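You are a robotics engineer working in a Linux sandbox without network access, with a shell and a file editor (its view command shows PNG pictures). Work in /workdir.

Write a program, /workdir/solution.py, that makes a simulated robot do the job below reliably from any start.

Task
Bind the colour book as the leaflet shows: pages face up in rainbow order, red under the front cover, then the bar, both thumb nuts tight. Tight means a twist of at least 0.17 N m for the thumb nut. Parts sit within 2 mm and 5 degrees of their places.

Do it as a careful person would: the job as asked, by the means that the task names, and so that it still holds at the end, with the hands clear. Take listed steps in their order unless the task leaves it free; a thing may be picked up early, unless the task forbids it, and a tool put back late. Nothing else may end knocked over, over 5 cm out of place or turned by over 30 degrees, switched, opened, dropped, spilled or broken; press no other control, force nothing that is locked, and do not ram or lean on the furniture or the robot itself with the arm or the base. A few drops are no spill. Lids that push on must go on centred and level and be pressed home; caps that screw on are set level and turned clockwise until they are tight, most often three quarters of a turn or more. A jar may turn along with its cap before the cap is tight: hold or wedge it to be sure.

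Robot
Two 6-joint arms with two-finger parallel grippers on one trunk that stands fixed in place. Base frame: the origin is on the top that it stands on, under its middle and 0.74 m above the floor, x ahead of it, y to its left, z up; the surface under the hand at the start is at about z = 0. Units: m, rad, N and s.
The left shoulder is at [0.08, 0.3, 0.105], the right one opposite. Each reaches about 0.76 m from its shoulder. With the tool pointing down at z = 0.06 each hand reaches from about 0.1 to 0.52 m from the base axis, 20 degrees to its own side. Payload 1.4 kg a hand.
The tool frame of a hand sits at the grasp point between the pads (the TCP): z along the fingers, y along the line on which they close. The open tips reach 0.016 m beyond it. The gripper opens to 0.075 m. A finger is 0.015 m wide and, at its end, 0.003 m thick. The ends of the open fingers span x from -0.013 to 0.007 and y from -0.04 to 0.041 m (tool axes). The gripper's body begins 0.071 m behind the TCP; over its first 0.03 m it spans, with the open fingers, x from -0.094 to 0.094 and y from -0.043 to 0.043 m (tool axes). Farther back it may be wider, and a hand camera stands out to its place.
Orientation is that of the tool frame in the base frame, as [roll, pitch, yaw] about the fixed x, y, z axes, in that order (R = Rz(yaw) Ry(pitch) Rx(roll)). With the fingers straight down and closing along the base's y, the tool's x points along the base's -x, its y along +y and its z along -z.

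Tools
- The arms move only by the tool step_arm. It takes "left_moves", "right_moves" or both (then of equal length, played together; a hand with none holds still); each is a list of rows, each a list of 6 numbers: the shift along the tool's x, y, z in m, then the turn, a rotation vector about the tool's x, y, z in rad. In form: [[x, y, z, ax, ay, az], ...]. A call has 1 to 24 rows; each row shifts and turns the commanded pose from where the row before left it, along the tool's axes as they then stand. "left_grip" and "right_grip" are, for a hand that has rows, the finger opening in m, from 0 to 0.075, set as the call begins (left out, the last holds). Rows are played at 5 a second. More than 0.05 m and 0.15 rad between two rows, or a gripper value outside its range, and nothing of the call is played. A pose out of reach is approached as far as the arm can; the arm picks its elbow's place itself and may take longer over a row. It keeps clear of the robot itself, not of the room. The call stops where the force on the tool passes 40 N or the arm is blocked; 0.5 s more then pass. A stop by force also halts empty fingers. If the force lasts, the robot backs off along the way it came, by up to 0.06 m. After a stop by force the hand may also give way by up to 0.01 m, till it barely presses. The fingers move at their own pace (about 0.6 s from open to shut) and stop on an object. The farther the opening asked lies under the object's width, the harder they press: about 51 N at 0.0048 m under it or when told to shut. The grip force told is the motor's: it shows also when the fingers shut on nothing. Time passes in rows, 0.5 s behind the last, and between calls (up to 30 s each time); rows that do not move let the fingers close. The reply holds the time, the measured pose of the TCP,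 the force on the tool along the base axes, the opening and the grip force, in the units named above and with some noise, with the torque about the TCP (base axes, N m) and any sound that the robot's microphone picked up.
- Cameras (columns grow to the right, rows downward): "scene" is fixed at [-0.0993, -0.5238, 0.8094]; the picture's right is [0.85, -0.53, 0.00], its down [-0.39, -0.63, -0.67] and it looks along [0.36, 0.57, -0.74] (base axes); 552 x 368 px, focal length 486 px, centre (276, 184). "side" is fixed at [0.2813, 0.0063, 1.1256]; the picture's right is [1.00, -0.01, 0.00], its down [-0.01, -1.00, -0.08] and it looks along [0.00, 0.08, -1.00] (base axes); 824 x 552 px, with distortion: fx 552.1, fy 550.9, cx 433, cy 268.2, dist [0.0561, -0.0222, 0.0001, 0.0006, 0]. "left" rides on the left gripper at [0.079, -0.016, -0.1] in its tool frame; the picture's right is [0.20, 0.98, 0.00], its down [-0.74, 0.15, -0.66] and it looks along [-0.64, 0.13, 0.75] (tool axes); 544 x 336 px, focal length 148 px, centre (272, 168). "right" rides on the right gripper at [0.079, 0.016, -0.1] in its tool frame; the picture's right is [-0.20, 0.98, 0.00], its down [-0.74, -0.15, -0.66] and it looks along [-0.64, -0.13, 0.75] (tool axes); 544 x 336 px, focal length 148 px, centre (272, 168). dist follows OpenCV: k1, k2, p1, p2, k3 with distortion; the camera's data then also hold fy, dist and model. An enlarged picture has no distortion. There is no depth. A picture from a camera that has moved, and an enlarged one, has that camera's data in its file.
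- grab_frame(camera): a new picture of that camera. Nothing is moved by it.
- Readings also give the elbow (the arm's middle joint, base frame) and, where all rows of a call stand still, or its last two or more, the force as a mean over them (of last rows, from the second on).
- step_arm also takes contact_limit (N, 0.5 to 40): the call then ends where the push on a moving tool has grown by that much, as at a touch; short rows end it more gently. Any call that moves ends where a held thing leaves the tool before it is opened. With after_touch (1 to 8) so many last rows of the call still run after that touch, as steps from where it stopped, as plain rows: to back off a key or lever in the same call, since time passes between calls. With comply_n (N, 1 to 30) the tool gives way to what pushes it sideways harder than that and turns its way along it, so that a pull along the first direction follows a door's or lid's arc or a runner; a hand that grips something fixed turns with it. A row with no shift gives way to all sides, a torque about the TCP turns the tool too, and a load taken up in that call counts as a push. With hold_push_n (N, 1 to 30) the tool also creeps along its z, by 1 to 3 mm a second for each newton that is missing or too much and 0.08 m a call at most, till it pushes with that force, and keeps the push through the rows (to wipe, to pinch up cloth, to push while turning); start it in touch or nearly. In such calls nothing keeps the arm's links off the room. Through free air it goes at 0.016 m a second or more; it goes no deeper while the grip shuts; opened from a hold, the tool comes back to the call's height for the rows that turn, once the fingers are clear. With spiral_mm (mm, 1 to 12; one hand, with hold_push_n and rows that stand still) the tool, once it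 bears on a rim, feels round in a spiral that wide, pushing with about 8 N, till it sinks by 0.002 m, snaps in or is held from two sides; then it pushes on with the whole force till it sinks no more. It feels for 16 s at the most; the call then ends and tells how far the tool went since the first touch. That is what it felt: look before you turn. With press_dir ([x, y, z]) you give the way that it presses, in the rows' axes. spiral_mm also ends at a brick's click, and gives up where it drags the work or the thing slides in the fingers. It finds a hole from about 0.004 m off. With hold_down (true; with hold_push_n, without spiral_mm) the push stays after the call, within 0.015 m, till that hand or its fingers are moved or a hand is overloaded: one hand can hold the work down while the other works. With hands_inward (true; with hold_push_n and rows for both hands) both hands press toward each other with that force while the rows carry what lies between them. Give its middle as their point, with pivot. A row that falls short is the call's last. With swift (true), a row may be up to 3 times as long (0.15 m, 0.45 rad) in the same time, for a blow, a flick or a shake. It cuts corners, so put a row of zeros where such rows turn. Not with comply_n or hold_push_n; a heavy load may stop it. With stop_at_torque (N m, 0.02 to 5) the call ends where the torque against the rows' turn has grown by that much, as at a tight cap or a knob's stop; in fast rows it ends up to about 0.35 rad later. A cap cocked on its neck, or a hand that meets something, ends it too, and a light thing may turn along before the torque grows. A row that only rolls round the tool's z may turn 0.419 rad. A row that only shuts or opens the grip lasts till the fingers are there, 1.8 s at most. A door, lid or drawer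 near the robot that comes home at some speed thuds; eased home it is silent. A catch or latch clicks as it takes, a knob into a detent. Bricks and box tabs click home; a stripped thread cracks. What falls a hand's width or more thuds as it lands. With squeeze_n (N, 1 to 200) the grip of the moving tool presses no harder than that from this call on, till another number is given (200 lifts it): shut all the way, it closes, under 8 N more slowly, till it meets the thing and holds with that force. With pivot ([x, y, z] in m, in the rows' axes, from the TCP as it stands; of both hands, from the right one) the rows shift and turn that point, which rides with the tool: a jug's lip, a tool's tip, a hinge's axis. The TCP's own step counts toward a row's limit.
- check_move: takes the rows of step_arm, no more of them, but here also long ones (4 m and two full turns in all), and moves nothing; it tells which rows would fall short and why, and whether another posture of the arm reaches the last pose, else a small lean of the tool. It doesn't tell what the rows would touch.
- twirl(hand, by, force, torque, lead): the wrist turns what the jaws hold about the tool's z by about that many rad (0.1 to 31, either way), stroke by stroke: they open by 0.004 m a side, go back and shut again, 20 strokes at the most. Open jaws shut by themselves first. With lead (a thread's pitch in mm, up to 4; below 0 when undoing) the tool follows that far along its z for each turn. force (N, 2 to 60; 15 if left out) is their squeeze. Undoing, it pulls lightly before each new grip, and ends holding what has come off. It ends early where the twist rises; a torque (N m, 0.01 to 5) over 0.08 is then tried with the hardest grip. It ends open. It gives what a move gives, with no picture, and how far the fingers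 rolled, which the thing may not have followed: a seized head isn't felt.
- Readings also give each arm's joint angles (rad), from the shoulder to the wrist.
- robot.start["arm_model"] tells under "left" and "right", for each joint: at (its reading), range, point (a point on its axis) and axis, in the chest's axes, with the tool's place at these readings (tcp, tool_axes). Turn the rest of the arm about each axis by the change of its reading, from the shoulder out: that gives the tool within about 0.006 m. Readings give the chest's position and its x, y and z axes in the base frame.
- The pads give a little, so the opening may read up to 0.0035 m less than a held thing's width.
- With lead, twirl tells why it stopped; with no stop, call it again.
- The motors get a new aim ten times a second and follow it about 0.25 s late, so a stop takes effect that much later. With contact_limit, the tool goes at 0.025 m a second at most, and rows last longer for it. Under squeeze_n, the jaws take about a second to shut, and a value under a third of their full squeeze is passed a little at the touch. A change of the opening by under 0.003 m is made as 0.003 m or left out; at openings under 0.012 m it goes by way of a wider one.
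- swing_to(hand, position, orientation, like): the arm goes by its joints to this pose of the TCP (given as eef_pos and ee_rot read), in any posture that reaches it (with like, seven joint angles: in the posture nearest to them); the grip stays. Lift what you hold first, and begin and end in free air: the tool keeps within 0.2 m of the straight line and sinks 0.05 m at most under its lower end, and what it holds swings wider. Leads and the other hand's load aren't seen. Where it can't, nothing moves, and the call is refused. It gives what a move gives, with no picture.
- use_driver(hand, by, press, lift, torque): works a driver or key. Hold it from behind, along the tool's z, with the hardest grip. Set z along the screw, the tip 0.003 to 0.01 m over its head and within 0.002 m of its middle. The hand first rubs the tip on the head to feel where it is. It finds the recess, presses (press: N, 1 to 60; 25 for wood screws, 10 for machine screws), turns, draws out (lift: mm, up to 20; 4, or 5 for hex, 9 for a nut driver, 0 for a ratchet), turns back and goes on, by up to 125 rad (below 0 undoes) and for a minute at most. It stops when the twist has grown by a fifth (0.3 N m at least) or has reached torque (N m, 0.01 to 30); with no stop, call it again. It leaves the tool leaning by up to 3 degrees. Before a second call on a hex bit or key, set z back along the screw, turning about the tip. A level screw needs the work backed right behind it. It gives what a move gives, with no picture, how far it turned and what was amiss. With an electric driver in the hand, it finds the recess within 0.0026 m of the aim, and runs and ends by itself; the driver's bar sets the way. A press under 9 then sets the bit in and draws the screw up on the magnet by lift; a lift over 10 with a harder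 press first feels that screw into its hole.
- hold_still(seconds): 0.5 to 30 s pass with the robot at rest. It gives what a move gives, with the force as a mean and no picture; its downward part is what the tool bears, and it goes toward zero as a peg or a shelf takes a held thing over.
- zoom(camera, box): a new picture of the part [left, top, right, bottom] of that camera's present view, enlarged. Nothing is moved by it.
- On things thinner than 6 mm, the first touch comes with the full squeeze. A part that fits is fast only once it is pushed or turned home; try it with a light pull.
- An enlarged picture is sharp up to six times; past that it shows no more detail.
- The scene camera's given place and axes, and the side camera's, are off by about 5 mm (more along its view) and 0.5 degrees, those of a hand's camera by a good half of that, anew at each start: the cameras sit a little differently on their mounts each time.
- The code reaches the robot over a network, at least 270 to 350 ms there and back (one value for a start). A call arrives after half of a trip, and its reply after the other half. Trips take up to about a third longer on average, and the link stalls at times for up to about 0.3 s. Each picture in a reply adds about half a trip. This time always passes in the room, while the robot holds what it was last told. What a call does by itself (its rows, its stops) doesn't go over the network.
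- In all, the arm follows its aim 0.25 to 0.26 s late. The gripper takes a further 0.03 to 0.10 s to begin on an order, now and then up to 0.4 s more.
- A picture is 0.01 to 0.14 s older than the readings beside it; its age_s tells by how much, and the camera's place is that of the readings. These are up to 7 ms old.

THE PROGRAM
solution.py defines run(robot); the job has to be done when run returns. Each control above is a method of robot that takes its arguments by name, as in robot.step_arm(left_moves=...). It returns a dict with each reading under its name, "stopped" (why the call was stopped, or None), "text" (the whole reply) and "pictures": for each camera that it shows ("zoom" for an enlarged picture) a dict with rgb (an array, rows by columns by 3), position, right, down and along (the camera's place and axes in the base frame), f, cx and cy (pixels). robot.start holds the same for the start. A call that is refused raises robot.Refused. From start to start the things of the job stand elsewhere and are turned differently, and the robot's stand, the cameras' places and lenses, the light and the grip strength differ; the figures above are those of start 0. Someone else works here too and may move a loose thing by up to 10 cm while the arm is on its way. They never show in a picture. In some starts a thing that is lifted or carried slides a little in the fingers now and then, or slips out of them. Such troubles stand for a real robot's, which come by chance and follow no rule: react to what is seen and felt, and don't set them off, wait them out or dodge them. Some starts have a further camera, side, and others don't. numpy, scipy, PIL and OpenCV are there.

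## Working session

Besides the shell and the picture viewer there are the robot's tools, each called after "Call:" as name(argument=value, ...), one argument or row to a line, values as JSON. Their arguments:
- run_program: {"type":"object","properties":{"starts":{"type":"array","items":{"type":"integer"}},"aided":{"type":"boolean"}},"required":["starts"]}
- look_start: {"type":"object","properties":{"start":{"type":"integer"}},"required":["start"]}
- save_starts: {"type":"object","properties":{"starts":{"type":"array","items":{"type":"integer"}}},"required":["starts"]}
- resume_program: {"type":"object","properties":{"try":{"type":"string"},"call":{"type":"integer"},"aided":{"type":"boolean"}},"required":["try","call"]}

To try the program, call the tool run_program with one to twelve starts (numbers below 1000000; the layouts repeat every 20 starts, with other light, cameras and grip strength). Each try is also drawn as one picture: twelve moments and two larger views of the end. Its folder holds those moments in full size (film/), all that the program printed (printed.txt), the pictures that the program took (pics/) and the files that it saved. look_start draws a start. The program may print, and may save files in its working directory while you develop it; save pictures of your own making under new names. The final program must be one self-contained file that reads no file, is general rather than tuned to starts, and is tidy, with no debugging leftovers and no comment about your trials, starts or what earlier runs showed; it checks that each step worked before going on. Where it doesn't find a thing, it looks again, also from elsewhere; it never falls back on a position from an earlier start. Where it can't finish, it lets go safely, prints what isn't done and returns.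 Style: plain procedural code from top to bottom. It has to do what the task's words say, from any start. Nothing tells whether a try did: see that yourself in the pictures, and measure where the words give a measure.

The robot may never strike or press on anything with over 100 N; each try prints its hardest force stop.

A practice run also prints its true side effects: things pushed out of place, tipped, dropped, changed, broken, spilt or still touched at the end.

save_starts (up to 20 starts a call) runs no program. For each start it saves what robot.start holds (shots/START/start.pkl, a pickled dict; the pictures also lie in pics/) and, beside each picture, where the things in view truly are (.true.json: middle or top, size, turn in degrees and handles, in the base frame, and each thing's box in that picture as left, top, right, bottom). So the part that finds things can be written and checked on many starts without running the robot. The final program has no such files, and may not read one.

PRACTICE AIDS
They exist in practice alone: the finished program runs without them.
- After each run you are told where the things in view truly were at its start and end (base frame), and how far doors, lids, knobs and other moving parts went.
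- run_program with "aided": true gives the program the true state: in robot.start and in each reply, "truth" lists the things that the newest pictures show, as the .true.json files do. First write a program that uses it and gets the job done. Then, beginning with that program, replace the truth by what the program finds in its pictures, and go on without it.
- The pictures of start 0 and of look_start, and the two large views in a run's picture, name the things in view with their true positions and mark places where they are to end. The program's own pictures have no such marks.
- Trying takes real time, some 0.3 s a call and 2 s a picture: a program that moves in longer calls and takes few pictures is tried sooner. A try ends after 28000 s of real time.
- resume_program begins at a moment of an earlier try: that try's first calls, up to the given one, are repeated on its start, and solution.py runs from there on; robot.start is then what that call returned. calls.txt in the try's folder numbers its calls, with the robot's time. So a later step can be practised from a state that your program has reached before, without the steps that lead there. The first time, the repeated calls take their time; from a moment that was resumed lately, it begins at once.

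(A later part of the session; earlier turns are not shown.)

View /tmp/side0.png

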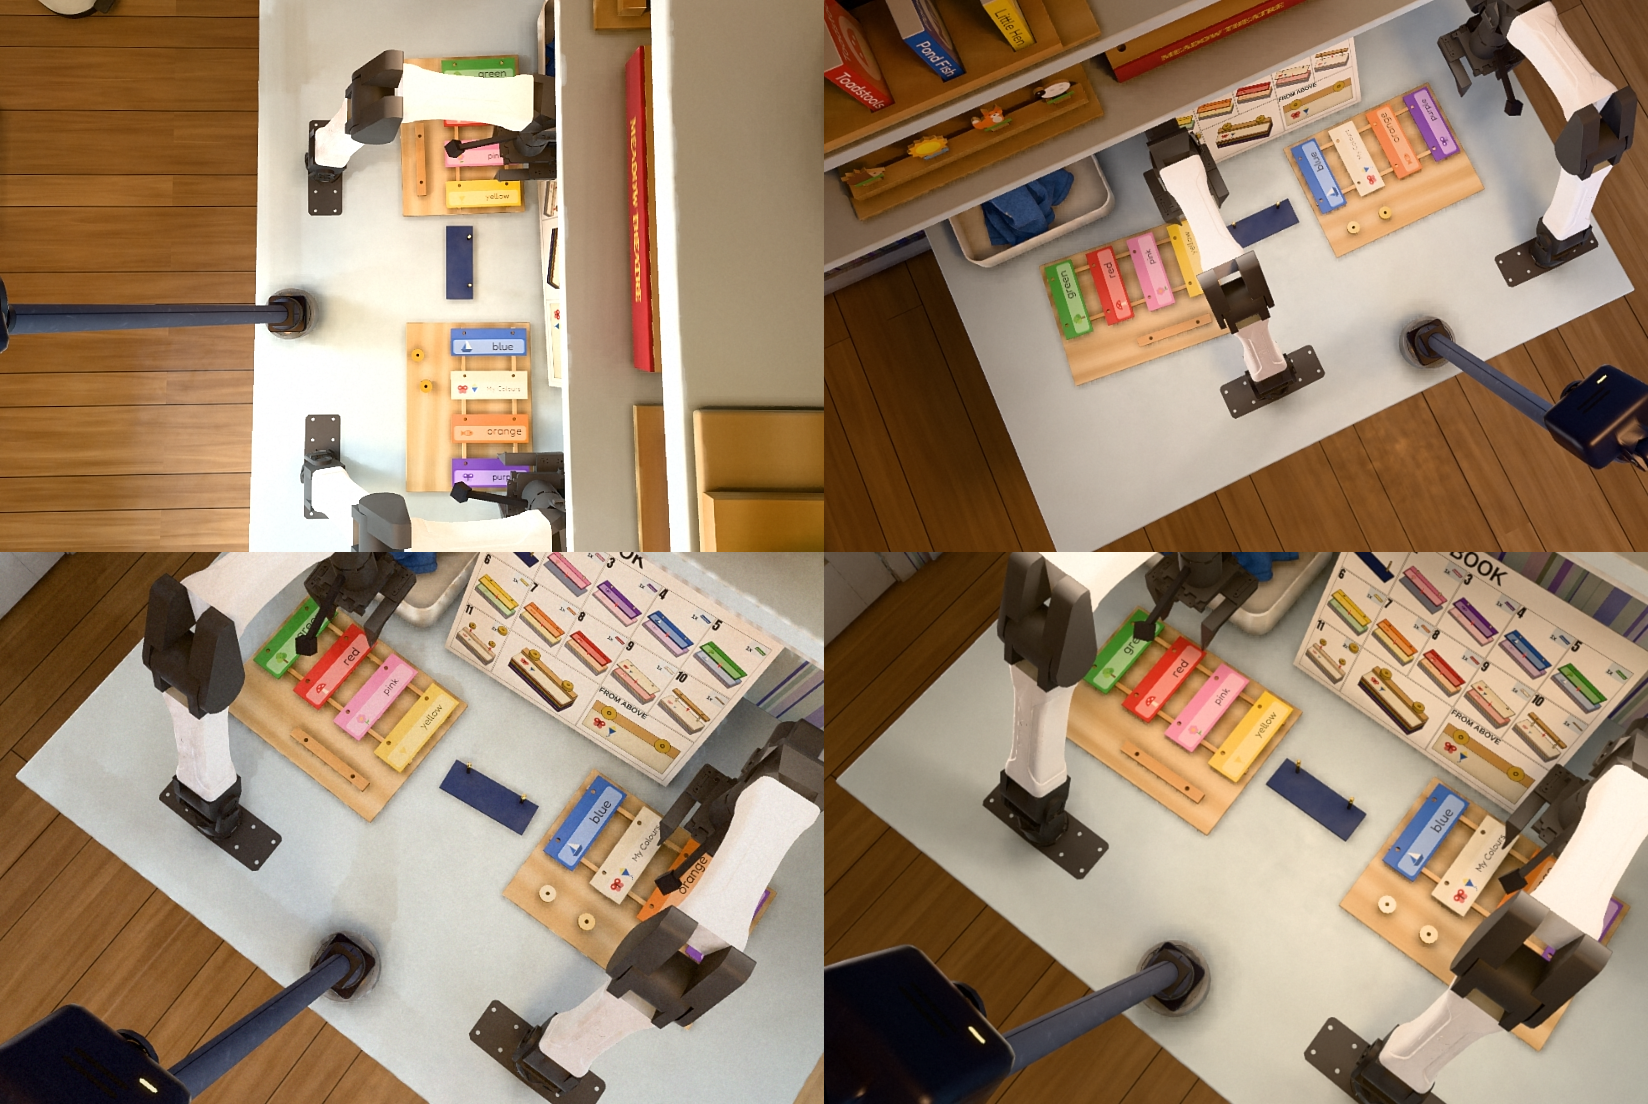

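```bash
cd /workdir; cat > solution.py <<'E'
import numpy as np, cv2
def proj(p,X):
    d=np.array(X)-p['position']
    z=d@p['along']
    return p['cx']+p['f']*(d@p['right'])/z, p['cy']+p['f']*(d@p['down'])/z
def run(robot):
    P=robot.start['pictures']
    print(robot.start.keys())
    print(robot.start.get('truth'))
    def z(cam,X,w,name):
        u,v=proj(P[cam],X)
        h=w*2/3
        r=robot.zoom(camera=cam,box=[int(u-w/2),int(v-h/2),int(u+w/2),int(v+h/2)])
        print(r['text'])
        p=r['pictures']['zoom']
        print({k:(v if k!='rgb' else v.shape) for k,v in p.items()}, r.keys())
        cv2.imwrite(name+'.png',p['rgb'][:,:,::-1])
    z('scene',[0.58,0.0,0.13],230,'leaf')
    z('scene',[0.337,0.0,0.02],92,'cover')
    z('scene',[0.265,-0.21,0.01],92,'nuts')
    z('side',[0.337,0.0,0.02],138,'cover2')
    z('side',[0.265,-0.21,0.01],138,'nuts2')
    z('side',[0.229,0.212,0.01],138,'bar2')
    z('side',[0.356,0.17,0.01],180,'page2')
    z('left',[0.356,0.223,0.01],150,'page3')
E
```

```text
(no output)
```

Call:
run_program(
  starts=[3],
  aided=true,
)

```text
start 3: the program ran to its end; ended at 4 s after 8 calls; force stops 0; side effects: none; picture: runs/003_start3/film.png
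truly, at the start (base frame, m): back cover middle [0.337, 0.001, 0.024], turned -90.0 degrees; pink page middle [0.354, 0.223, 0.016], turned 1.0 degrees; purple page middle [0.39, -0.411, 0.016], turned 0.0 degrees; blue page middle [0.39, -0.159, 0.016], turned 0.0 degrees; green page middle [0.349, 0.391, 0.016], turned 1.0 degrees; yellow page middle [0.356, 0.139, 0.016], turned 1.0 degrees; orange page middle [0.39, -0.327, 0.016], turned 0.0 degrees; red page middle [0.351, 0.307, 0.016], turned 1.0 degrees; front cover middle [0.39, -0.243, 0.016], turned 0.0 degrees; binding bar middle [0.229, 0.212, 0.01], turned -89.0 degrees; thumb nut middle [0.265, -0.175, 0.012], turned 180.0 degrees; thumb nut middle [0.265, -0.245, 0.012], turned 180.0 degrees; right page board middle [0.35, -0.285, 0.007], turned -90.0 degrees; left page board middle [0.313, 0.264, 0.007], turned -89.0 degrees; blue t-shirt middle [0.611, 0.389, 0.036], its own corners (two of the hem, then the upper outer ends) [[0.532, 0.385, 0.005], [0.604, 0.393, 0.005], [0.66, 0.291, 0.005], [0.556, 0.466, 0.005]], the middle of its top edge [0.695, 0.367, 0.009], 21% lying open; washing basket middle [0.608, 0.38, 0.03], turned -90.0 degrees
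truly, at the end (base frame, m): back cover middle [0.337, 0.001, 0.024], turned -90.0 degrees; pink page middle [0.354, 0.223, 0.016], turned 1.0 degrees; purple page middle [0.39, -0.411, 0.016], turned 0.0 degrees; blue page middle [0.39, -0.159, 0.016], turned 0.0 degrees; green page middle [0.349, 0.391, 0.016], turned 1.0 degrees; yellow page middle [0.356, 0.139, 0.016], turned 1.0 degrees; orange page middle [0.39, -0.327, 0.016], turned 0.0 degrees; red page middle [0.351, 0.307, 0.016], turned 1.0 degrees; front cover middle [0.39, -0.243, 0.016], turned 0.0 degrees; binding bar middle [0.229, 0.212, 0.01], turned -89.0 degrees; thumb nut middle [0.265, -0.175, 0.012], turned 180.0 degrees; thumb nut middle [0.265, -0.245, 0.012], turned 180.0 degrees; right page board middle [0.35, -0.285, 0.007], turned -90.0 degrees; left page board middle [0.313, 0.264, 0.007], turned -89.0 degrees; blue t-shirt middle [0.611, 0.389, 0.036], its own corners (two of the hem, then the upper outer ends) [[0.532, 0.385, 0.005], [0.604, 0.393, 0.005], [0.66, 0.291, 0.005], [0.556, 0.466, 0.005]], the middle of its top edge [0.695, 0.367, 0.009], 21% lying open; washing basket middle [0.608, 0.38, 0.03], turned -90.0 degrees
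mes; it has an f, cx and cy of its own', 'truth', 'pictures'])
6.00 times; it has an f, cx and cy of its own
{'position': array([-0.2051,  0.4413,  0.8837]), 'right': array([-0.5682, -0.8229,  0.    ]), 'down': array([-0.621 ,  0.4288, -0.6561]), 'along': array([ 0.5399, -0.3728, -0.7547]), 'f': 2931.3, 'cx': -402.0, 'cy': 181.0, 'age_s': 0.048, 'rgb': (368, 552, 3)} dict_keys(['stopped', 'text', '6.00 times; it has an f, cx and cy of its own', 'truth', 'pictures'])
5.96 times; it has an f, cx and cy of its own
{'position': array([-0.0123, -0.1633,  1.0791]), 'right': array([ 0.6064, -0.7952,  0.    ]), 'down': array([-0.7581, -0.5781, -0.3018]), 'along': array([ 0.24  ,  0.183 , -0.9534]), 'f': 4509.7, 'cx': 84.6, 'cy': 437.1, 'age_s': 0.024, 'rgb': (549, 824, 3)} dict_keys(['stopped', 'text', '5.96 times; it has an f, cx and cy of its own', 'truth', 'pictures'])
5.97 times; it has an f, cx and cy of its own
{'position': array([-0.0123, -0.1633,  1.0791]), 'right': array([ 0.6064, -0.7952,  0.    ]), 'down': array([-0.7581, -0.5781, -0.3018]), 'along': array([ 0.24  ,  0.183 , -0.9534]), 'f': 4513.8, 'cx': -443.9, 'cy': -308.5, 'age_s': 0.044, 'rgb': (549, 824, 3)} dict_keys(['stopped', 'text', '5.97 times; it has an f, cx and cy of its own', 'truth', 'pictures'])
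5.96 times; it has an f, cx and cy of its own
{'position': array([-0.0123, -0.1633,  1.0791]), 'right': array([ 0.6064, -0.7952,  0.    ]), 'down': array([-0.7581, -0.5781, -0.3018]), 'along': array([ 0.24  ,  0.183 , -0.9534]), 'f': 4509.7, 'cx': 1012.8, 'cy': 580.5, 'age_s': 0.031, 'rgb': (549, 824, 3)} dict_keys(['stopped', 'text', '5.96 times; it has an f, cx and cy of its own', 'truth', 'pictures'])
4.58 times; it has an f, cx and cy of its own
{'position': array([-0.0123, -0.1633,  1.0791]), 'right': array([ 0.6064, -0.7952,  0.    ]), 'down': array([-0.7581, -0.5781, -0.3018]), 'along': array([ 0.24  ,  0.183 , -0.9534]), 'f': 3462.0, 'cx': 535.1, 'cy': 719.5, 'age_s': 0.052, 'rgb': (549, 824, 3)} dict_keys(['stopped', 'text', '4.58 times; it has an f, cx and cy of its own', 'truth', 'pictures'])
3.36 times; it has an f, cx and cy of its own
{'position': array([0.3199, 0.2779, 0.216 ]), 'right': array([-0.2081,  0.9779, -0.0166]), 'down': array([0.7381, 0.1681, 0.6534]), 'along': array([ 0.6419,  0.1237, -0.7567]), 'f': 498.1, 'cx': 440.0, 'cy': 507.4, 'age_s': 0.05, 'rgb': (336, 544, 3)} dict_keys(['stopped', 'text', '3.36 times; it has an f, cx and cy of its own', 'truth', 'pictures'])
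```

```bash
cd /workdir; ls -R runs/003_start3; head -c 1500 runs/003_start3/printed.txt; cat > mont.py <<'E'
import sys
from PIL import Image
out=sys.argv[1]; n=int(sys.argv[2]); 
ims=[Image.open(f).convert('RGB') for f in sys.argv[3:]]
w=max(i.width for i in ims); h=max(i.height for i in ims)
W=Image.new('RGB',(w*n,h*((len(ims)+n-1)//n)))
for i,im in enumerate(ims): W.paste(im,((i%n)*w,(i//n)*h))
W.save(out)
E
cd runs/003_start3; python3 ../../mont.py /tmp/a.png 2 leaf.png cover.png nuts.png page3.png;  python3 ../../mont.py /tmp/b.png 2 cover2.png nuts2.png bar2.png page2.png
```

```text
runs/003_start3:
bar2.png
calls.txt
cover.png
cover2.png
film
film.png
leaf.png
nuts.png
nuts2.png
page2.png
page3.png
pics
printed.txt
solution.py

runs/003_start3/film:
00_0s.png
01_0s.png
02_0s.png
03_0s.png
04_0s.png
05_0s.png
06_4s.png
07_4s.png
08_4s.png
09_4s.png
10_4s.png
11_4s.png

runs/003_start3/pics:
000_left.json
000_left.png
000_right.json
000_right.png
000_scene.json
000_scene.png
000_side.json
000_side.png
001_zoom.json
001_zoom.png
002_zoom.json
002_zoom.png
003_zoom.json
003_zoom.png
004_zoom.json
004_zoom.png
005_zoom.json
005_zoom.png
006_zoom.json
006_zoom.png
007_zoom.json
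007_zoom.png
008_zoom.json
008_zoom.png
dict_keys(['stopped', 'text', 'clock', 'left_eef_pos', 'left_ee_rot', 'left_ft_force', 'left_ft_torque', 'left_width', 'left_gripper_force', 'left_joint angles', 'left_elbow', 'right_eef_pos', 'right_ee_rot', 'right_ft_force', 'right_ft_torque', 'right_width', 'right_gripper_force', 'right_joint angles', 'right_elbow', 'chest position', 'chest axes', 'truth', 'pictures', 'arm_model'])
[{'name': 'back cover', 'centre': [0.337, 0.001, 0.024], 'size': [0.15, 0.054, 0.048], 'yaw': -90.0, 'tilt': 0, 'foot_top_z': [0.0, 0.048]}, {'name': 'pink page', 'centre': [0.354, 0.223, 0.016], 'size': [0.15, 0.054, 0.003], 'yaw': 1.0, 'tilt': 0, 'foot_top_z': [0.014, 0.017]}, {'name': 'purple page', 'centre': [0.39, -0.411, 0.016], 'size': [0.15, 0.054, 0.003], 'yaw': 0.0, 'tilt': 0, 'foot_top_z': [0.014, 0.017]}, {'name': 'blue page', 'centre': [0.39, -0.159, 0.016], 'size': [0.15, 0.054, 0.003], 'yaw': 0.0, 'tilt': 0, 'foot_top_z': [0.014, 0.017]}, {'name': 'green page', 'centre': [0.349, 0.391, 0.016], 'size': [0.15, 0.054, 0.003], 'yaw': 1.0, 'tilt': 0, 'foot_top_z': [0.014, 0.017]}, {'name': 'yellow page', 'centre': [0.356, 0.139, 0.016], 'size': [0.15, 0.054, 0.003], 'yaw': 1.0, 'tilt': 0, 'foot_top_z': [0.014, 0.017]}, {'name': 'orange page', 'centre': [0.39, -0.327, 0.016], 'size': [0.15, 0.054, 0.003], 'yaw': 0.0, 'tilt': 0, 'foot_top_z': [0.014, 0.017]}, {'name': 'red page', 'centre': [0.351, 0.307, 0.016], 'size': [0.15, 0.054, 0.003], 'yaw': 1.0, 'tilt': 0, 'foot_top_z': [0.014, 0
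```

View /tmp/a.png

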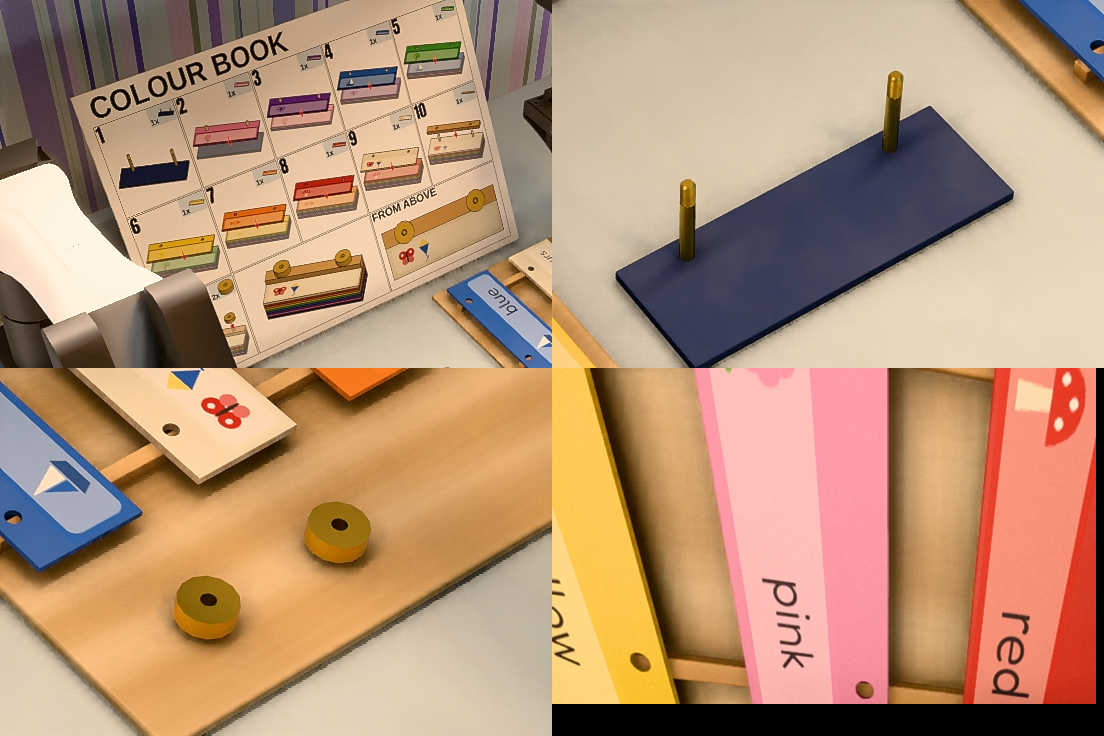

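View /tmp/b.png

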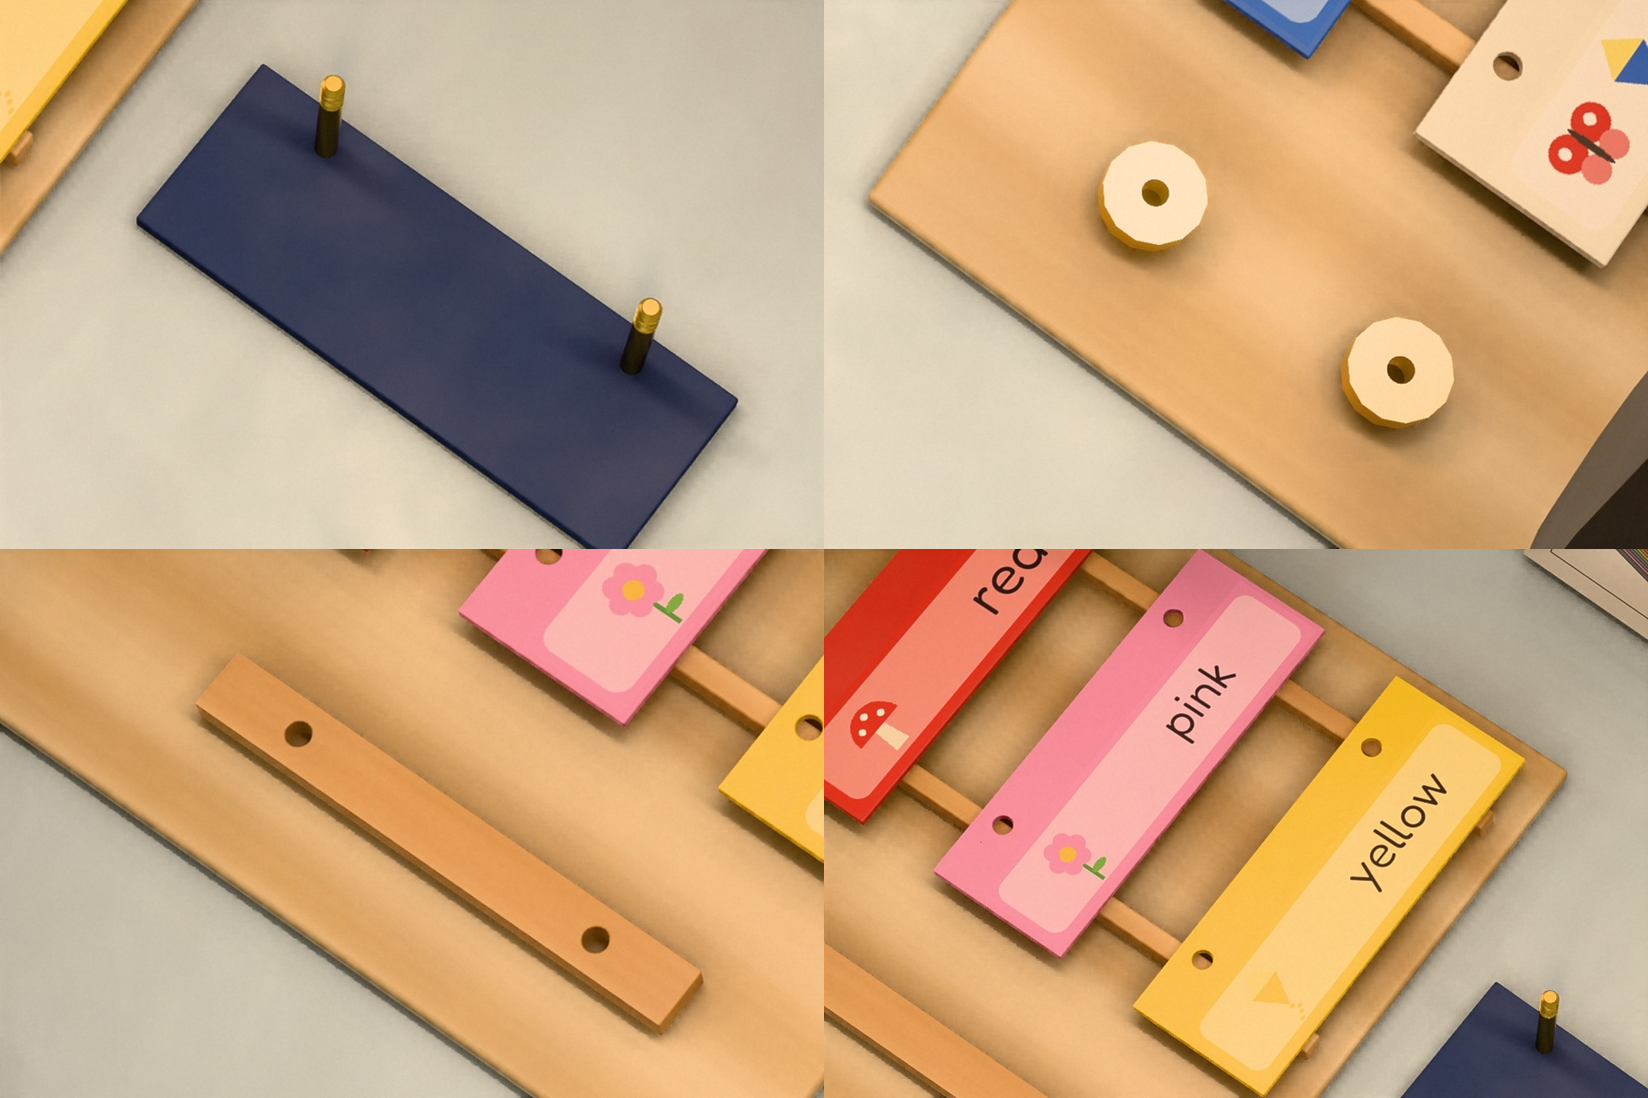

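```bash
cd /workdir; cat > /tmp/meas.py <<'E'
import json,numpy as np
def cam(n):
    return json.load(open(f'runs/003_start3/pics/{n:03d}_zoom.json'))
def bp(c,u,v,z):
    d=np.array(c['along'])+np.array(c['right'])*(u-c['cx'])/c['f']+np.array(c['down'])*(v-c['cy'])/c['f']
    p=np.array(c['position']); return p+d*(z-p[2])/d[2]
np.set_printoptions(precision=4,suppress=True)
c=cam(4)
for nm,u,v,z in [('c1',263,65,.004),('c2',137,217,.004),('c3',737,401,.004),('p1b',326,147,.004),('p2b',632,364,.004),('p1t',333,84,.048),('p2t',651,307,.048)]: print(nm,bp(c,u,v,z))
c=cam(7)
for nm,u,v,z in [('c1',934-824,872-549,.017),('c2',1062-824,954-549,.017),('c3',1324-824,629-549,.017),('h1',1003-824,825-549,.017),('h2',1173-824,618-549,.017)]: print(nm,bp(c,u,v,z))
c=cam(6)
for nm,u,v,z in [('c1',238,654-549,.014),('c2',197,703-549,.014),('c3',702,977-549,.014),('h1',298,734-549,.014),('h2',595,939-549,.014)]: print(nm,bp(c,u,v,z))
E
python3 /tmp/meas.py
cat > solution.py <<'E'
import numpy as np, cv2, time
from scipy.spatial.transform import Rotation as Rot
np.set_printoptions(precision=4,suppress=True,linewidth=200)
def pose(r,h):
    return np.array(r[h+'_eef_pos']), Rot.from_euler('xyz',r[h+'_ee_rot'])
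def run(robot):
    r=robot.start
    p0,R0=pose(r,'left')
    def st(rows,**k):
        t=time.time()
        r=robot.step_arm(left_moves=rows,**k)
        p,R=pose(r,'left')
        print(np.sum(rows,0)*1000,len(rows),'->',R0.inv().apply(p-p0)*1000,np.degrees((R0.inv()*R).as_rotvec()),r['left_ft_force'],r['clock'],list(r['pictures']),round(time.time()-t,2))
        return r
    Z=[0]*6
    r=st([Z]); print(r['text']); print(r.keys())
    st([Z]*3)
    st([[0,0.02,0,0,0,0]])
    st([Z])
    st([Z]*5)
    for i in range(6): st([[0,0.001,0,0,0,0],Z])
    for i in range(10): st([[0,-0.001,0,0,0,0],Z])
    st([[0.02,0,0,0,0,0],Z])
    for i in range(4): st([[0.001,0,0,0,0,0],Z])
    for i in range(10): st([[-0.001,0,0,0,0,0],Z])
    st([[0,0,0.02,0,0,0],Z])
    for i in range(8): st([[0,0,-0.002,0,0,0],Z])
    r=robot.check_move(left_moves=[[0,-0.5,0,0,0,0]]); print(r)
    r=robot.hold_still(seconds=1); print(r['text'])
E
```

```text
c1 [0.3658 0.0674 0.004 ]
c2 [0.313 0.068 0.004]
c3 [ 0.3651 -0.0812  0.004 ]
p1b [0.3575 0.0412 0.004 ]
p2b [ 0.3571 -0.0547  0.004 ]
p1t [0.3567 0.0413 0.048 ]
p2t [ 0.3566 -0.0544  0.048 ]
c1 [0.2794 0.2376 0.017 ]
c2 [0.2823 0.1851 0.017 ]
c3 [0.4301 0.1891 0.017 ]
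h1 [0.3067 0.2301 0.017 ]
h2 [0.4021 0.2327 0.017 ]
c1 [0.237  0.2765 0.014 ]
c2 [0.2203 0.2761 0.014 ]
c3 [0.2405 0.1273 0.014 ]
h1 [0.2294 0.2501 0.014 ]
h2 [0.2321 0.155  0.014 ]
```

Call:
run_program(
  starts=[3],
)

```text
start 3: the program ran to its end; ended at 58 s after 47 calls; force stops 0; side effects: none; picture: runs/004_start3/film.png
truly, at the start (base frame, m): back cover middle [0.337, 0.001, 0.024], turned -90.0 degrees; pink page middle [0.354, 0.223, 0.016], turned 1.0 degrees; purple page middle [0.39, -0.411, 0.016], turned 0.0 degrees; blue page middle [0.39, -0.159, 0.016], turned 0.0 degrees; green page middle [0.349, 0.391, 0.016], turned 1.0 degrees; yellow page middle [0.356, 0.139, 0.016], turned 1.0 degrees; orange page middle [0.39, -0.327, 0.016], turned 0.0 degrees; red page middle [0.351, 0.307, 0.016], turned 1.0 degrees; front cover middle [0.39, -0.243, 0.016], turned 0.0 degrees; binding bar middle [0.229, 0.212, 0.01], turned -89.0 degrees; thumb nut middle [0.265, -0.175, 0.012], turned 180.0 degrees; thumb nut middle [0.265, -0.245, 0.012], turned 180.0 degrees; right page board middle [0.35, -0.285, 0.007], turned -90.0 degrees; left page board middle [0.313, 0.264, 0.007], turned -89.0 degrees; blue t-shirt middle [0.611, 0.389, 0.036], its own corners (two of the hem, then the upper outer ends) [[0.532, 0.385, 0.005], [0.604, 0.393, 0.005], [0.66, 0.291, 0.005], [0.556, 0.466, 0.005]], the middle of its top edge [0.695, 0.367, 0.009], 21% lying open; washing basket middle [0.608, 0.38, 0.03], turned -90.0 degrees
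truly, at the end (base frame, m): back cover middle [0.337, 0.001, 0.024], turned -90.0 degrees; pink page middle [0.354, 0.223, 0.016], turned 1.0 degrees; purple page middle [0.39, -0.411, 0.016], turned 0.0 degrees; blue page middle [0.39, -0.159, 0.016], turned 0.0 degrees; green page middle [0.349, 0.391, 0.016], turned 1.0 degrees; yellow page middle [0.356, 0.139, 0.016], turned 1.0 degrees; orange page middle [0.39, -0.327, 0.016], turned 0.0 degrees; red page middle [0.351, 0.307, 0.016], turned 1.0 degrees; front cover middle [0.39, -0.243, 0.016], turned 0.0 degrees; binding bar middle [0.229, 0.212, 0.01], turned -89.0 degrees; thumb nut middle [0.265, -0.175, 0.012], turned 180.0 degrees; thumb nut middle [0.265, -0.245, 0.012], turned 180.0 degrees; right page board middle [0.35, -0.285, 0.007], turned -90.0 degrees; left page board middle [0.313, 0.264, 0.007], turned -89.0 degrees; blue t-shirt middle [0.611, 0.389, 0.036], its own corners (two of the hem, then the upper outer ends) [[0.532, 0.385, 0.005], [0.604, 0.393, 0.005], [0.66, 0.291, 0.005], [0.556, 0.466, 0.005]], the middle of its top edge [0.695, 0.367, 0.009], 21% lying open; washing basket middle [0.608, 0.38, 0.03], turned -90.0 degrees
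 0.  0.  0.] 2 -> [21.288  18.8723  3.2487] [0.1118 1.1496 0.2101] [-5.6, 1.3, -3.7] 42.1 [] 1.31
[-1.  0.  0.  0.  0.  0.] 2 -> [20.6894 18.7627  2.8492] [0.1122 0.9777 0.213 ] [-6.1, 0.8, -4.0] 43.4 [] 1.09
[-1.  0.  0.  0.  0.  0.] 2 -> [18.892  18.7323  1.5459] [0.113  0.5767 0.2196] [-6.2, 1.3, -3.7] 44.6 [] 1.09
[ 0.  0. 20.  0.  0.  0.] 2 -> [15.865  19.1181 14.5354] [ 0.     -0.2256  0.2327] [1.7, 0.8, 2.6] 45.8 [] 1.13
[ 0.  0. -2.  0.  0.  0.] 2 -> [14.8629 19.3203 15.0303] [ 0.0002 -0.3402  0.2345] [-0.2, 0.0, 2.5] 47.1 [] 1.09
[ 0.  0. -2.  0.  0.  0.] 2 -> [15.0631 19.3199 14.9307] [ 0.0002 -0.3402  0.2345] [-1.8, 1.1, -0.4] 48.3 [] 1.41
[ 0.  0. -2.  0.  0.  0.] 2 -> [15.4669 18.8144 14.4394] [ 0.     -0.2256  0.2327] [-5.1, 1.4, -2.1] 49.6 [] 1.06
[ 0.  0. -2.  0.  0.  0.] 2 -> [15.5667 18.9118 14.238 ] [-0.0002 -0.111   0.2309] [-7.5, 1.1, -3.8] 50.8 [] 1.06
[ 0.  0. -2.  0.  0.  0.] 2 -> [15.0688 19.084  12.6341] [ 0.0002 -0.3402  0.2345] [-7.0, 1.0, -3.7] 52.0 [] 1.07
[ 0.  0. -2.  0.  0.  0.] 2 -> [15.9723 18.8704 11.4391] [ 0.     -0.2256  0.2327] [-6.8, 0.7, -4.3] 53.4 [] 1.19
[ 0.  0. -2.  0.  0.  0.] 2 -> [14.378  19.0084  8.0334] [ 0.0006 -0.512   0.2372] [-6.6, 0.6, -4.2] 54.6 [] 1.38
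[ 0.  0. -2.  0.  0.  0.] 2 -> [14.781  18.8919  6.8358] [ 0.0003 -0.3974  0.2354] [-6.5, 1.3, -4.5] 55.9 [] 1.08
{'stopped': None, 'text': 'left hand would fall short: row 1 (row 1: joint 4 at its end (1 is at the shoulder); short by 0.24 m and 0.0 rad; no clear posture reaches the last pose from here)', 'left hand would fall short': 'row 1 (row 1: joint 4 at its end (1 is at the shoulder); short by 0.24 m and 0.0 rad; no clear posture reaches the last pose from here)', 'pictures': {}}
clock: 58.0
left_eef_pos: [0.3839, 0.3112, 0.1086]
left_ee_rot: [-3.126, 0.005, -3.14]
left_ft_force: [-6.9, 0.8, -3.4]
left_mean force: [-7.18, 1.06, -4.1]
left_ft_torque: [0.03, -0.11, -0.08]
left_width: 0.075
left_gripper_force: 0.1
left_joint angles: [-0.038, 0.367, 0.0, 1.452, 1.318, 1.555, -0.037]
left_elbow: [0.1751, 0.304, 0.3509]
right_eef_pos: [0.3982, -0.2927, 0.1217]
right_ee_rot: [3.122, -0.014, -3.117]
right_ft_force: [-0.2, 0.0, -0.1]
right_mean force: [0.1, 0.17, -0.02]
right_ft_torque: [0.0, 0.01, 0.0]
right_width: 0.075
right_gripper_force: 0.1
right_joint angles: [0.014, 0.447, 0.0, 1.292, 1.417, 1.552, -0.01]
right_elbow: [0.1939, -0.298, 0.3429]
chest position: [-0.0, -0.0002, 0.1051]
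chest axes: [[1.0, 0.0, 0.0], [0.0, 1.0, 0.0], [0.0, 0.0, 1.0]]
```

```bash
cd /workdir; cat runs/004*/printed.txt; ls runs/004*/pics | head; head -5 runs/004*/calls.txt
```

```text
[0 0 0 0 0 0] 1 -> [-0.0985 -0.299   0.1045] [ 0.1146 -0.1146  0.0019] [0.3, -0.1, -0.2] 0.9 [] 0.85
clock: 0.9
left_eef_pos: [0.3989, 0.2922, 0.1156]
left_ee_rot: [-3.124, 0.0, -3.136]
left_ft_force: [0.3, -0.1, -0.2]
left_mean force: [0.2, -0.28, -0.07]
left_ft_torque: [-0.01, -0.01, 0.0]
left_width: 0.075
left_gripper_force: 0.0
left_joint angles: [0.012, 0.435, 0.0, 1.332, 1.375, 1.553, 0.017]
left_elbow: [0.1911, 0.2979, 0.345]
right_eef_pos: [0.3982, -0.2927, 0.1217]
right_ee_rot: [3.122, -0.014, -3.117]
right_ft_force: [0.5, 0.5, -0.5]
right_mean force: [0.19, 0.06, 0.02]
right_ft_torque: [0.0, 0.02, 0.0]
right_width: 0.075
right_gripper_force: 0.1
right_joint angles: [0.014, 0.447, 0.0, 1.292, 1.417, 1.552, -0.01]
right_elbow: [0.1939, -0.298, 0.3429]
left joints allow a turn about the tool's z of: [2.094, -2.094]
chest position: [-0.0, -0.0002, 0.1051]
chest axes: [[1.0, 0.0, 0.0], [0.0, 1.0, 0.0], [0.0, 0.0, 1.0]]
dict_keys(['stopped', 'text', 'clock', 'left_eef_pos', 'left_ee_rot', 'left_ft_force', 'left_mean force', 'left_ft_torque', 'left_width', 'left_gripper_force', 'left_joint angles', 'left_elbow', 'right_eef_pos', 'right_ee_rot', 'right_ft_force', 'right_mean force', 'right_ft_torque', 'right_width', 'right_gripper_force', 'right_joint angles', 'right_elbow', "left joints allow a turn about the tool's z of", 'chest position', 'chest axes', 'pictures'])
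[0 0 0 0 0 0] 3 -> [-0.0985 -0.299   0.1045] [ 0.1146 -0.1146  0.0019] [0.0, -0.2, 0.0] 2.3 [] 1.22
[ 0. 20.  0.  0.  0.  0.] 1 -> [-0.1029 18.3022  0.0144] [ 0.001  -0.1298 -0.9721] [-0.8, -0.2, -0.7] 3.4 [] 1.01
[0 0 0 0 0 0] 1 -> [-0.1052 18.7021  0.0082] [ 0.0006 -0.1235 -0.5711] [0.1, -0.3, -0.1] 4.4 [] 0.8
[0 0 0 0 0 0] 5 -> [-0.1052 18.7021  0.0082] [ 0.0006 -0.1235 -0.5711] [0.8, -1.3, -0.5] 6.2 [] 1.41
[0. 1. 0. 0. 0. 0.] 2 -> [ 0.0935 19.0001 -0.1961] [ 0.0005 -0.1217 -0.4565] [0.0, -0.5, 0.7] 7.5 [] 1.3
[0. 1. 0. 0. 0. 0.] 2 -> [ 0.093  19.1001 -0.1976] [ 0.0003 -0.1199 -0.3419] [0.1, -0.6, 0.0] 8.7 [] 0.96
[0. 1. 0. 0. 0. 0.] 2 -> [ 0.0919 19.3    -0.2008] [ 0.0003 -0.119  -0.2847] [-1.9, -1.6, -0.6] 9.9 [] 1.0
[0. 1. 0. 0. 0. 0.] 2 -> [-0.3188 21.1975 -0.2312] [ 0.0003 -0.119  -0.2847] [0.0, -1.7, -0.7] 11.2 [] 1.09
[0. 1. 0. 0. 0. 0.] 2 -> [-0.2199 21.3981 -0.2341] [ 0.0003 -0.119  -0.2847] [-2.4, -1.2, -0.4] 12.4 [] 1.06
[0. 1. 0. 0. 0. 0.] 2 -> [ 0.0698 23.2011 -0.1616] [ 0.0003 -0.119  -0.2847] [-0.7, -1.8, -0.3] 13.6 [] 1.41
[ 0. -1.  0.  0.  0.  0.] 2 -> [ 0.1704 23.1016 -0.1599] [ 0.0003 -0.119  -0.2847] [-1.9, -0.8, -0.6] 14.9 [] 1.13
[ 0. -1.  0.  0.  0.  0.] 2 -> [ 0.0715 22.9011 -0.157 ] [ 0.0003 -0.119  -0.2847] [-0.8, -0.8, -0.3] 16.1 [] 1.12
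[ 0. -1.  0.  0.  0.  0.] 2 -> [-0.0251 22.3006 -0.1478] [ 0.0002 -0.1173 -0.1701] [-1.2, -0.7, -1.0] 17.4 [] 1.14
[ 0. -1.  0.  0.  0.  0.] 2 -> [-0.0234 22.0007 -0.1431] [ 0.0002 -0.1173 -0.1701] [-0.7, -0.4, -1.2] 18.6 [] 1.39
[ 0. -1.  0.  0.  0.  0.] 2 -> [ 0.0808 21.2029 -0.0304] [-0.0001 -0.1137  0.0591] [-1.1, 1.1, -0.5] 19.9 [] 1.15
[ 0. -1.  0.  0.  0.  0.] 2 -> [-0.1182 21.0034  0.0723] [-0.0001 -0.1137  0.0591] [0.5, 0.3, 0.0] 21.1 [] 1.13
[ 0. -1.  0.  0.  0.  0.] 2 -> [-0.0169 20.8024 -0.0244] [-0.0001 -0.1137  0.0591] [0.2, 0.4, 0.1] 22.4 [] 1.1
[ 0. -1.  0.  0.  0.  0.] 2 -> [ 0.0836 20.703  -0.0226] [-0.0001 -0.1137  0.0591] [-1.3, 1.0, -1.1] 23.7 [] 1.25
[ 0. -1.  0.  0.  0.  0.] 2 -> [-0.2143 20.3982 -0.2185] [-0.0001 -0.1137  0.0591] [-0.7, 1.2, -0.3] 24.9 [] 1.06
[ 0. -1.  0.  0.  0.  0.] 2 -> [-0.2115 19.8983 -0.2107] [-0.0001 -0.1128  0.1164] [-0.8, 0.5, 0.6] 26.1 [] 1.03
[20.  0.  0.  0.  0.  0.] 2 -> [20.4812 19.3036  5.5407] [0.1106 1.7797 0.1997] [9.4, 1.6, 2.5] 27.4 [] 1.08
[1. 0. 0. 0. 0. 0.] 2 -> [20.6798 19.2204  6.5425] [0.1106 1.7797 0.1997] [10.8, 0.8, 3.0] 28.6 [] 1.06
[1. 0. 0. 0. 0. 0.] 2 -> [22.1823 19.0179  5.8486] [0.1106 1.7797 0.1997] [10.1, 1.3, 2.2] 29.8 [] 1.33
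[1. 0. 0. 0. 0. 0.] 2 -> [22.6831 19.1098  5.148 ] [0.1108 1.6651 0.2016] [10.9, 0.6, 3.1] 31.1 [] 1.07
[1. 0. 0. 0. 0. 0.] 2 -> [23.9832 19.0202  5.3521] [0.1108 1.6651 0.2016] [10.4, 1.8, 2.4] 32.3 [] 1.04
[-1.  0.  0.  0.  0.  0.] 2 -> [23.983  19.0218  5.4521] [0.1108 1.6651 0.2016] [6.8, 1.7, 1.6] 33.5 [] 0.99
[-1.  0.  0.  0.  0.  0.] 2 -> [23.9836 18.9218  5.4536] [0.1106 1.7797 0.1997] [5.3, 1.4, -0.4] 34.7 [] 0.98
[-1.  0.  0.  0.  0.  0.] 2 -> [23.9834 18.9234  5.5536] [0.1106 1.7797 0.1997] [2.9, 1.9, -0.5] 36.0 [] 1.28
[-1.  0.  0.  0.  0.  0.] 2 -> [23.9834 18.9234  5.5536] [0.1106 1.7797 0.1997] [1.2, 0.9, -0.8] 37.2 [] 1.02
[-1.  0.  0.  0.  0.  0.] 2 -> [24.0838 18.8255  5.6553] [0.1106 1.7797 0.1997] [-0.9, -0.3, -2.1] 38.4 [] 1.01
[-1.  0.  0.  0.  0.  0.] 2 -> [24.0843 18.7255  5.6569] [0.1106 1.7797 0.1997] [-4.2, 1.5, -3.6] 39.7 [] 1.03
[-1.  0.  0.  0.  0.  0.] 2 -> [23.4857 18.6159  5.2574] [0.1108 1.6651 0.2016] [-4.7, 1.8, -3.2] 40.9 [] 1.02
[-1.  0.  0.  0.  0.  0.] 2 -> [21.288  18.8723  3.2487] [0.1118 1.1496 0.2101] [-5.6, 1.3, -3.7] 42.1 [] 1.31
[-1.  0.  0.  0.  0.  0.] 2 -> [20.6894 18.7627  2.8492] [0.1122 0.9777 0.213 ] [-6.1, 0.8, -4.0] 43.4 [] 1.09
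[-1.  0.  0.  0.  0.  0.] 2 -> [18.892  18.7323  1.5459] [0.113  0.5767 0.2196] [-6.2, 1.3, -3.7] 44.6 [] 1.09
[ 0.  0. 20.  0.  0.  0.] 2 -> [15.865  19.1181 14.5354] [ 0.     -0.2256  0.2327] [1.7, 0.8, 2.6] 45.8 [] 1.13
[ 0.  0. -2.  0.  0.  0.] 2 -> [14.8629 19.3203 15.0303] [ 0.0002 -0.3402  0.2345] [-0.2, 0.0, 2.5] 47.1 [] 1.09
[ 0.  0. -2.  0.  0.  0.] 2 -> [15.0631 19.3199 14.9307] [ 0.0002 -0.3402  0.2345] [-1.8, 1.1, -0.4] 48.3 [] 1.41
[ 0.  0. -2.  0.  0.  0.] 2 -> [15.4669 18.8144 14.4394] [ 0.     -0.2256  0.2327] [-5.1, 1.4, -2.1] 49.6 [] 1.06
[ 0.  0. -2.  0.  0.  0.] 2 -> [15.5667 18.9118 14.238 ] [-0.0002 -0.111   0.2309] [-7.5, 1.1, -3.8] 50.8 [] 1.06
[ 0.  0. -2.  0.  0.  0.] 2 -> [15.0688 19.084  12.6341] [ 0.0002 -0.3402  0.2345] [-7.0, 1.0, -3.7] 52.0 [] 1.07
[ 0.  0. -2.  0.  0.  0.] 2 -> [15.9723 18.8704 11.4391] [ 0.     -0.2256  0.2327] [-6.8, 0.7, -4.3] 53.4 [] 1.19
[ 0.  0. -2.  0.  0.  0.] 2 -> [14.378  19.0084  8.0334] [ 0.0006 -0.512   0.2372] [-6.6, 0.6, -4.2] 54.6 [] 1.38
[ 0.  0. -2.  0.  0.  0.] 2 -> [14.781  18.8919  6.8358] [ 0.0003 -0.3974  0.2354] [-6.5, 1.3, -4.5] 55.9 [] 1.08
{'stopped': None, 'text': 'left hand would fall short: row 1 (row 1: joint 4 at its end (1 is at the shoulder); short by 0.24 m and 0.0 rad; no clear posture reaches the last pose from here)', 'left hand would fall short': 'row 1 (row 1: joint 4 at its end (1 is at the shoulder); short by 0.24 m and 0.0 rad; no clear posture reaches the last pose from here)', 'pictures': {}}
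clock: 58.0
left_eef_pos: [0.3839, 0.3112, 0.1086]
left_ee_rot: [-3.126, 0.005, -3.14]
left_ft_force: [-6.9, 0.8, -3.4]
left_mean force: [-7.18, 1.06, -4.1]
left_ft_torque: [0.03, -0.11, -0.08]
left_width: 0.075
left_gripper_force: 0.1
left_joint angles: [-0.038, 0.367, 0.0, 1.452, 1.318, 1.555, -0.037]
left_elbow: [0.1751, 0.304, 0.3509]
right_eef_pos: [0.3982, -0.2927, 0.1217]
right_ee_rot: [3.122, -0.014, -3.117]
right_ft_force: [-0.2, 0.0, -0.1]
right_mean force: [0.1, 0.17, -0.02]
right_ft_torque: [0.0, 0.01, 0.0]
right_width: 0.075
right_gripper_force: 0.1
right_joint angles: [0.014, 0.447, 0.0, 1.292, 1.417, 1.552, -0.01]
right_elbow: [0.1939, -0.298, 0.3429]
chest position: [-0.0, -0.0002, 0.1051]
chest axes: [[1.0, 0.0, 0.0], [0.0, 1.0, 0.0], [0.0, 0.0, 1.0]]
000_left.json
000_left.png
000_right.json
000_right.png
000_scene.json
000_scene.png
000_side.json
000_side.png
1 0.9 s step_arm
2 2.3 s step_arm
3 3.4 s step_arm
4 4.4 s step_arm
5 6.2 s step_arm
```

```bash
cd /workdir; mkdir -p dev; cat > dev/kin.py <<'E'
import numpy as np, cv2, time, json, pickle
from scipy.spatial.transform import Rotation as Rot
np.set_printoptions(precision=4,suppress=True,linewidth=200)
JI=[0,1,3,4,5,6]
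def rv(v): return cv2.Rodrigues(np.asarray(v,float))[0]
def vr(R): return Rot.from_matrix(R).as_rotvec()
def T_(R,p):
    T=np.eye(4); T[:3,:3]=R; T[:3,3]=p; return T
inv=np.linalg.inv
def model(start,h):
    m=start['arm_model'][h]
    c=np.array([0,0,0.105])
    ax=np.array(m['axis'])[JI]; ax/=np.linalg.norm(ax,axis=1)[:,None]
    U,_,V=np.linalg.svd(np.array(m['tool_axes']).T)
    return dict(at=np.array(m['at'])[JI],axis=ax,point=np.array(m['point'])[JI]+c,range=np.array(m['range'])[JI],tool=T_(U@V,np.array(m['tcp'])+c))
def fk(m,q,jac=False):
    T=np.eye(4); A=[];P=[]
    for a,p,d in zip(m['axis'],m['point'],q-m['at']):
        A.append(T[:3,:3]@a); P.append(T[:3,:3]@p+T[:3,3])
        R=rv(a*d); T=T@T_(R,p-R@p)
    T=T@m['tool']
    if not jac: return T
    A=np.array(A);P=np.array(P)
    return T,np.vstack([np.cross(A,T[:3,3]-P).T,A.T])
def err(Ta,Tb): return np.r_[Ta[:3,3]-Tb[:3,3],vr(Ta[:3,:3]@Tb[:3,:3].T)]
def ik(m,T,q,n=60):
    q=q.copy()
    for i in range(n):
        Tc,J=fk(m,q,True); e=err(T,Tc)
        if np.abs(e).max()<1e-6: break
        d=np.linalg.solve(J.T@J+1e-5*np.eye(6),J.T@e)
        q=np.clip(q+d*min(1,0.4/np.abs(d).max()),*m['range'].T)
    return q,np.abs(e).max()<1e-4
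def rpose(r,h): return T_(Rot.from_euler('xyz',r[h+'_ee_rot']).as_matrix(),r[h+'_eef_pos'])
def down(yaw,p,tilt=0):
    return T_(rv([0,0,yaw])@np.diag([-1.,1,-1])@rv([0,tilt,0]),p)
def rows_between(Ta,Tb,n):
    out=[];e=err(Tb,Ta);prev=Ta
    for i in range(1,n+1):
        T=T_(rv(e[3:]*i/n)@Ta[:3,:3],Ta[:3,3]+e[:3]*i/n)
        D=inv(prev)@T; out.append(np.r_[D[:3,3],vr(D[:3,:3])].tolist()); prev=T
    return out
E
cat > dev/e1.py <<'E'
def run(robot):
    h='left'
    m=model(robot.start,h)
    log=[]
    S={}
    def rec(r,tag):
        q=np.array(r[h+'_joint angles'])[JI]
        T=rpose(r,h)
        qm,_=ik(m,T,q)
        qc,_=ik(m,S['cmd'],q)
        log.append(dict(tag=tag,cmd=S['cmd'],r={k:v for k,v in r.items() if k!='pictures'}))
        print(tag,'e',(qc-qm)*1000,'q-qm',(q-qm)*1000,r[h+'_ft_force'],r[h+'_ft_torque'],r['clock'])
    def go(T,tag,n=1,z=1):
        e=err(T,S['cmd'])
        n=max(n,int(np.ceil(max(np.linalg.norm(e[:3])/0.03,np.linalg.norm(e[3:])/0.14))))
        rows=rows_between(S['cmd'],T,n)+[[0]*6]*z
        S['cmd']=T
        r=robot.step_arm(**{h+'_moves':rows}); rec(r,tag); return r
    T=down(-np.pi/2,[0.33,0.1,0.12])
    S['cmd']=T
    r=robot.swing_to(hand=h,position=T[:3,3].tolist(),orientation=Rot.from_matrix(T[:3,:3]).as_euler('xyz').tolist())
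    print(r['text']); rec(r,'swing')
    q0,_=ik(m,T,np.array(r[h+'_joint angles'])[JI]); print(q0)
    for a,n in ((0.06,1),(0.06,4),(0.035,2)):
      for s in (1,-1,1,-1):
        go(fk(m,q0+s*a*np.array([1,1,-1,1,1,1])),f'all {s*a} n{n}',n)
    go(fk(m,q0),'home')
    for k in range(12):
        go(fk(m,q0+0.004*(k+1)*np.array([1,1,-1,1,1,1])),f'creep {k}')
    for k in range(16):
        go(fk(m,q0+0.004*(11-k)*np.array([1,1,-1,1,1,1])),f'back {k}')
    for i,(yaw,p) in enumerate([(-90,[.337,.0,.12]),(-90,[.337,.0,.08]),(-90,[.30,.03,.08]),(-45,[.34,.1,.1]),(0,[.355,.14,.1]),(0,[.355,.223,.1]),(0,[.355,.223,.06]),(0,[.35,.31,.1]),(0,[.35,.39,.1]),(0,[.3,.27,.2]),(-90,[.23,.212,.08]),(0,[.2,.03,.08]),(60,[.3,.27,.1])]):
        r=go(down(np.radians(yaw),p),f'pic{i}')
        t=time.time()
        g=robot.grab_frame(camera=h); print(time.time()-t,g['text'],list(g))
        log[-1]['pic']=g['pictures'][h]
    pickle.dump((robot.start['arm_model'],log),open('log.pkl','wb'))
E
cat dev/kin.py dev/e1.py > solution.py
```

```text
(no output)
```

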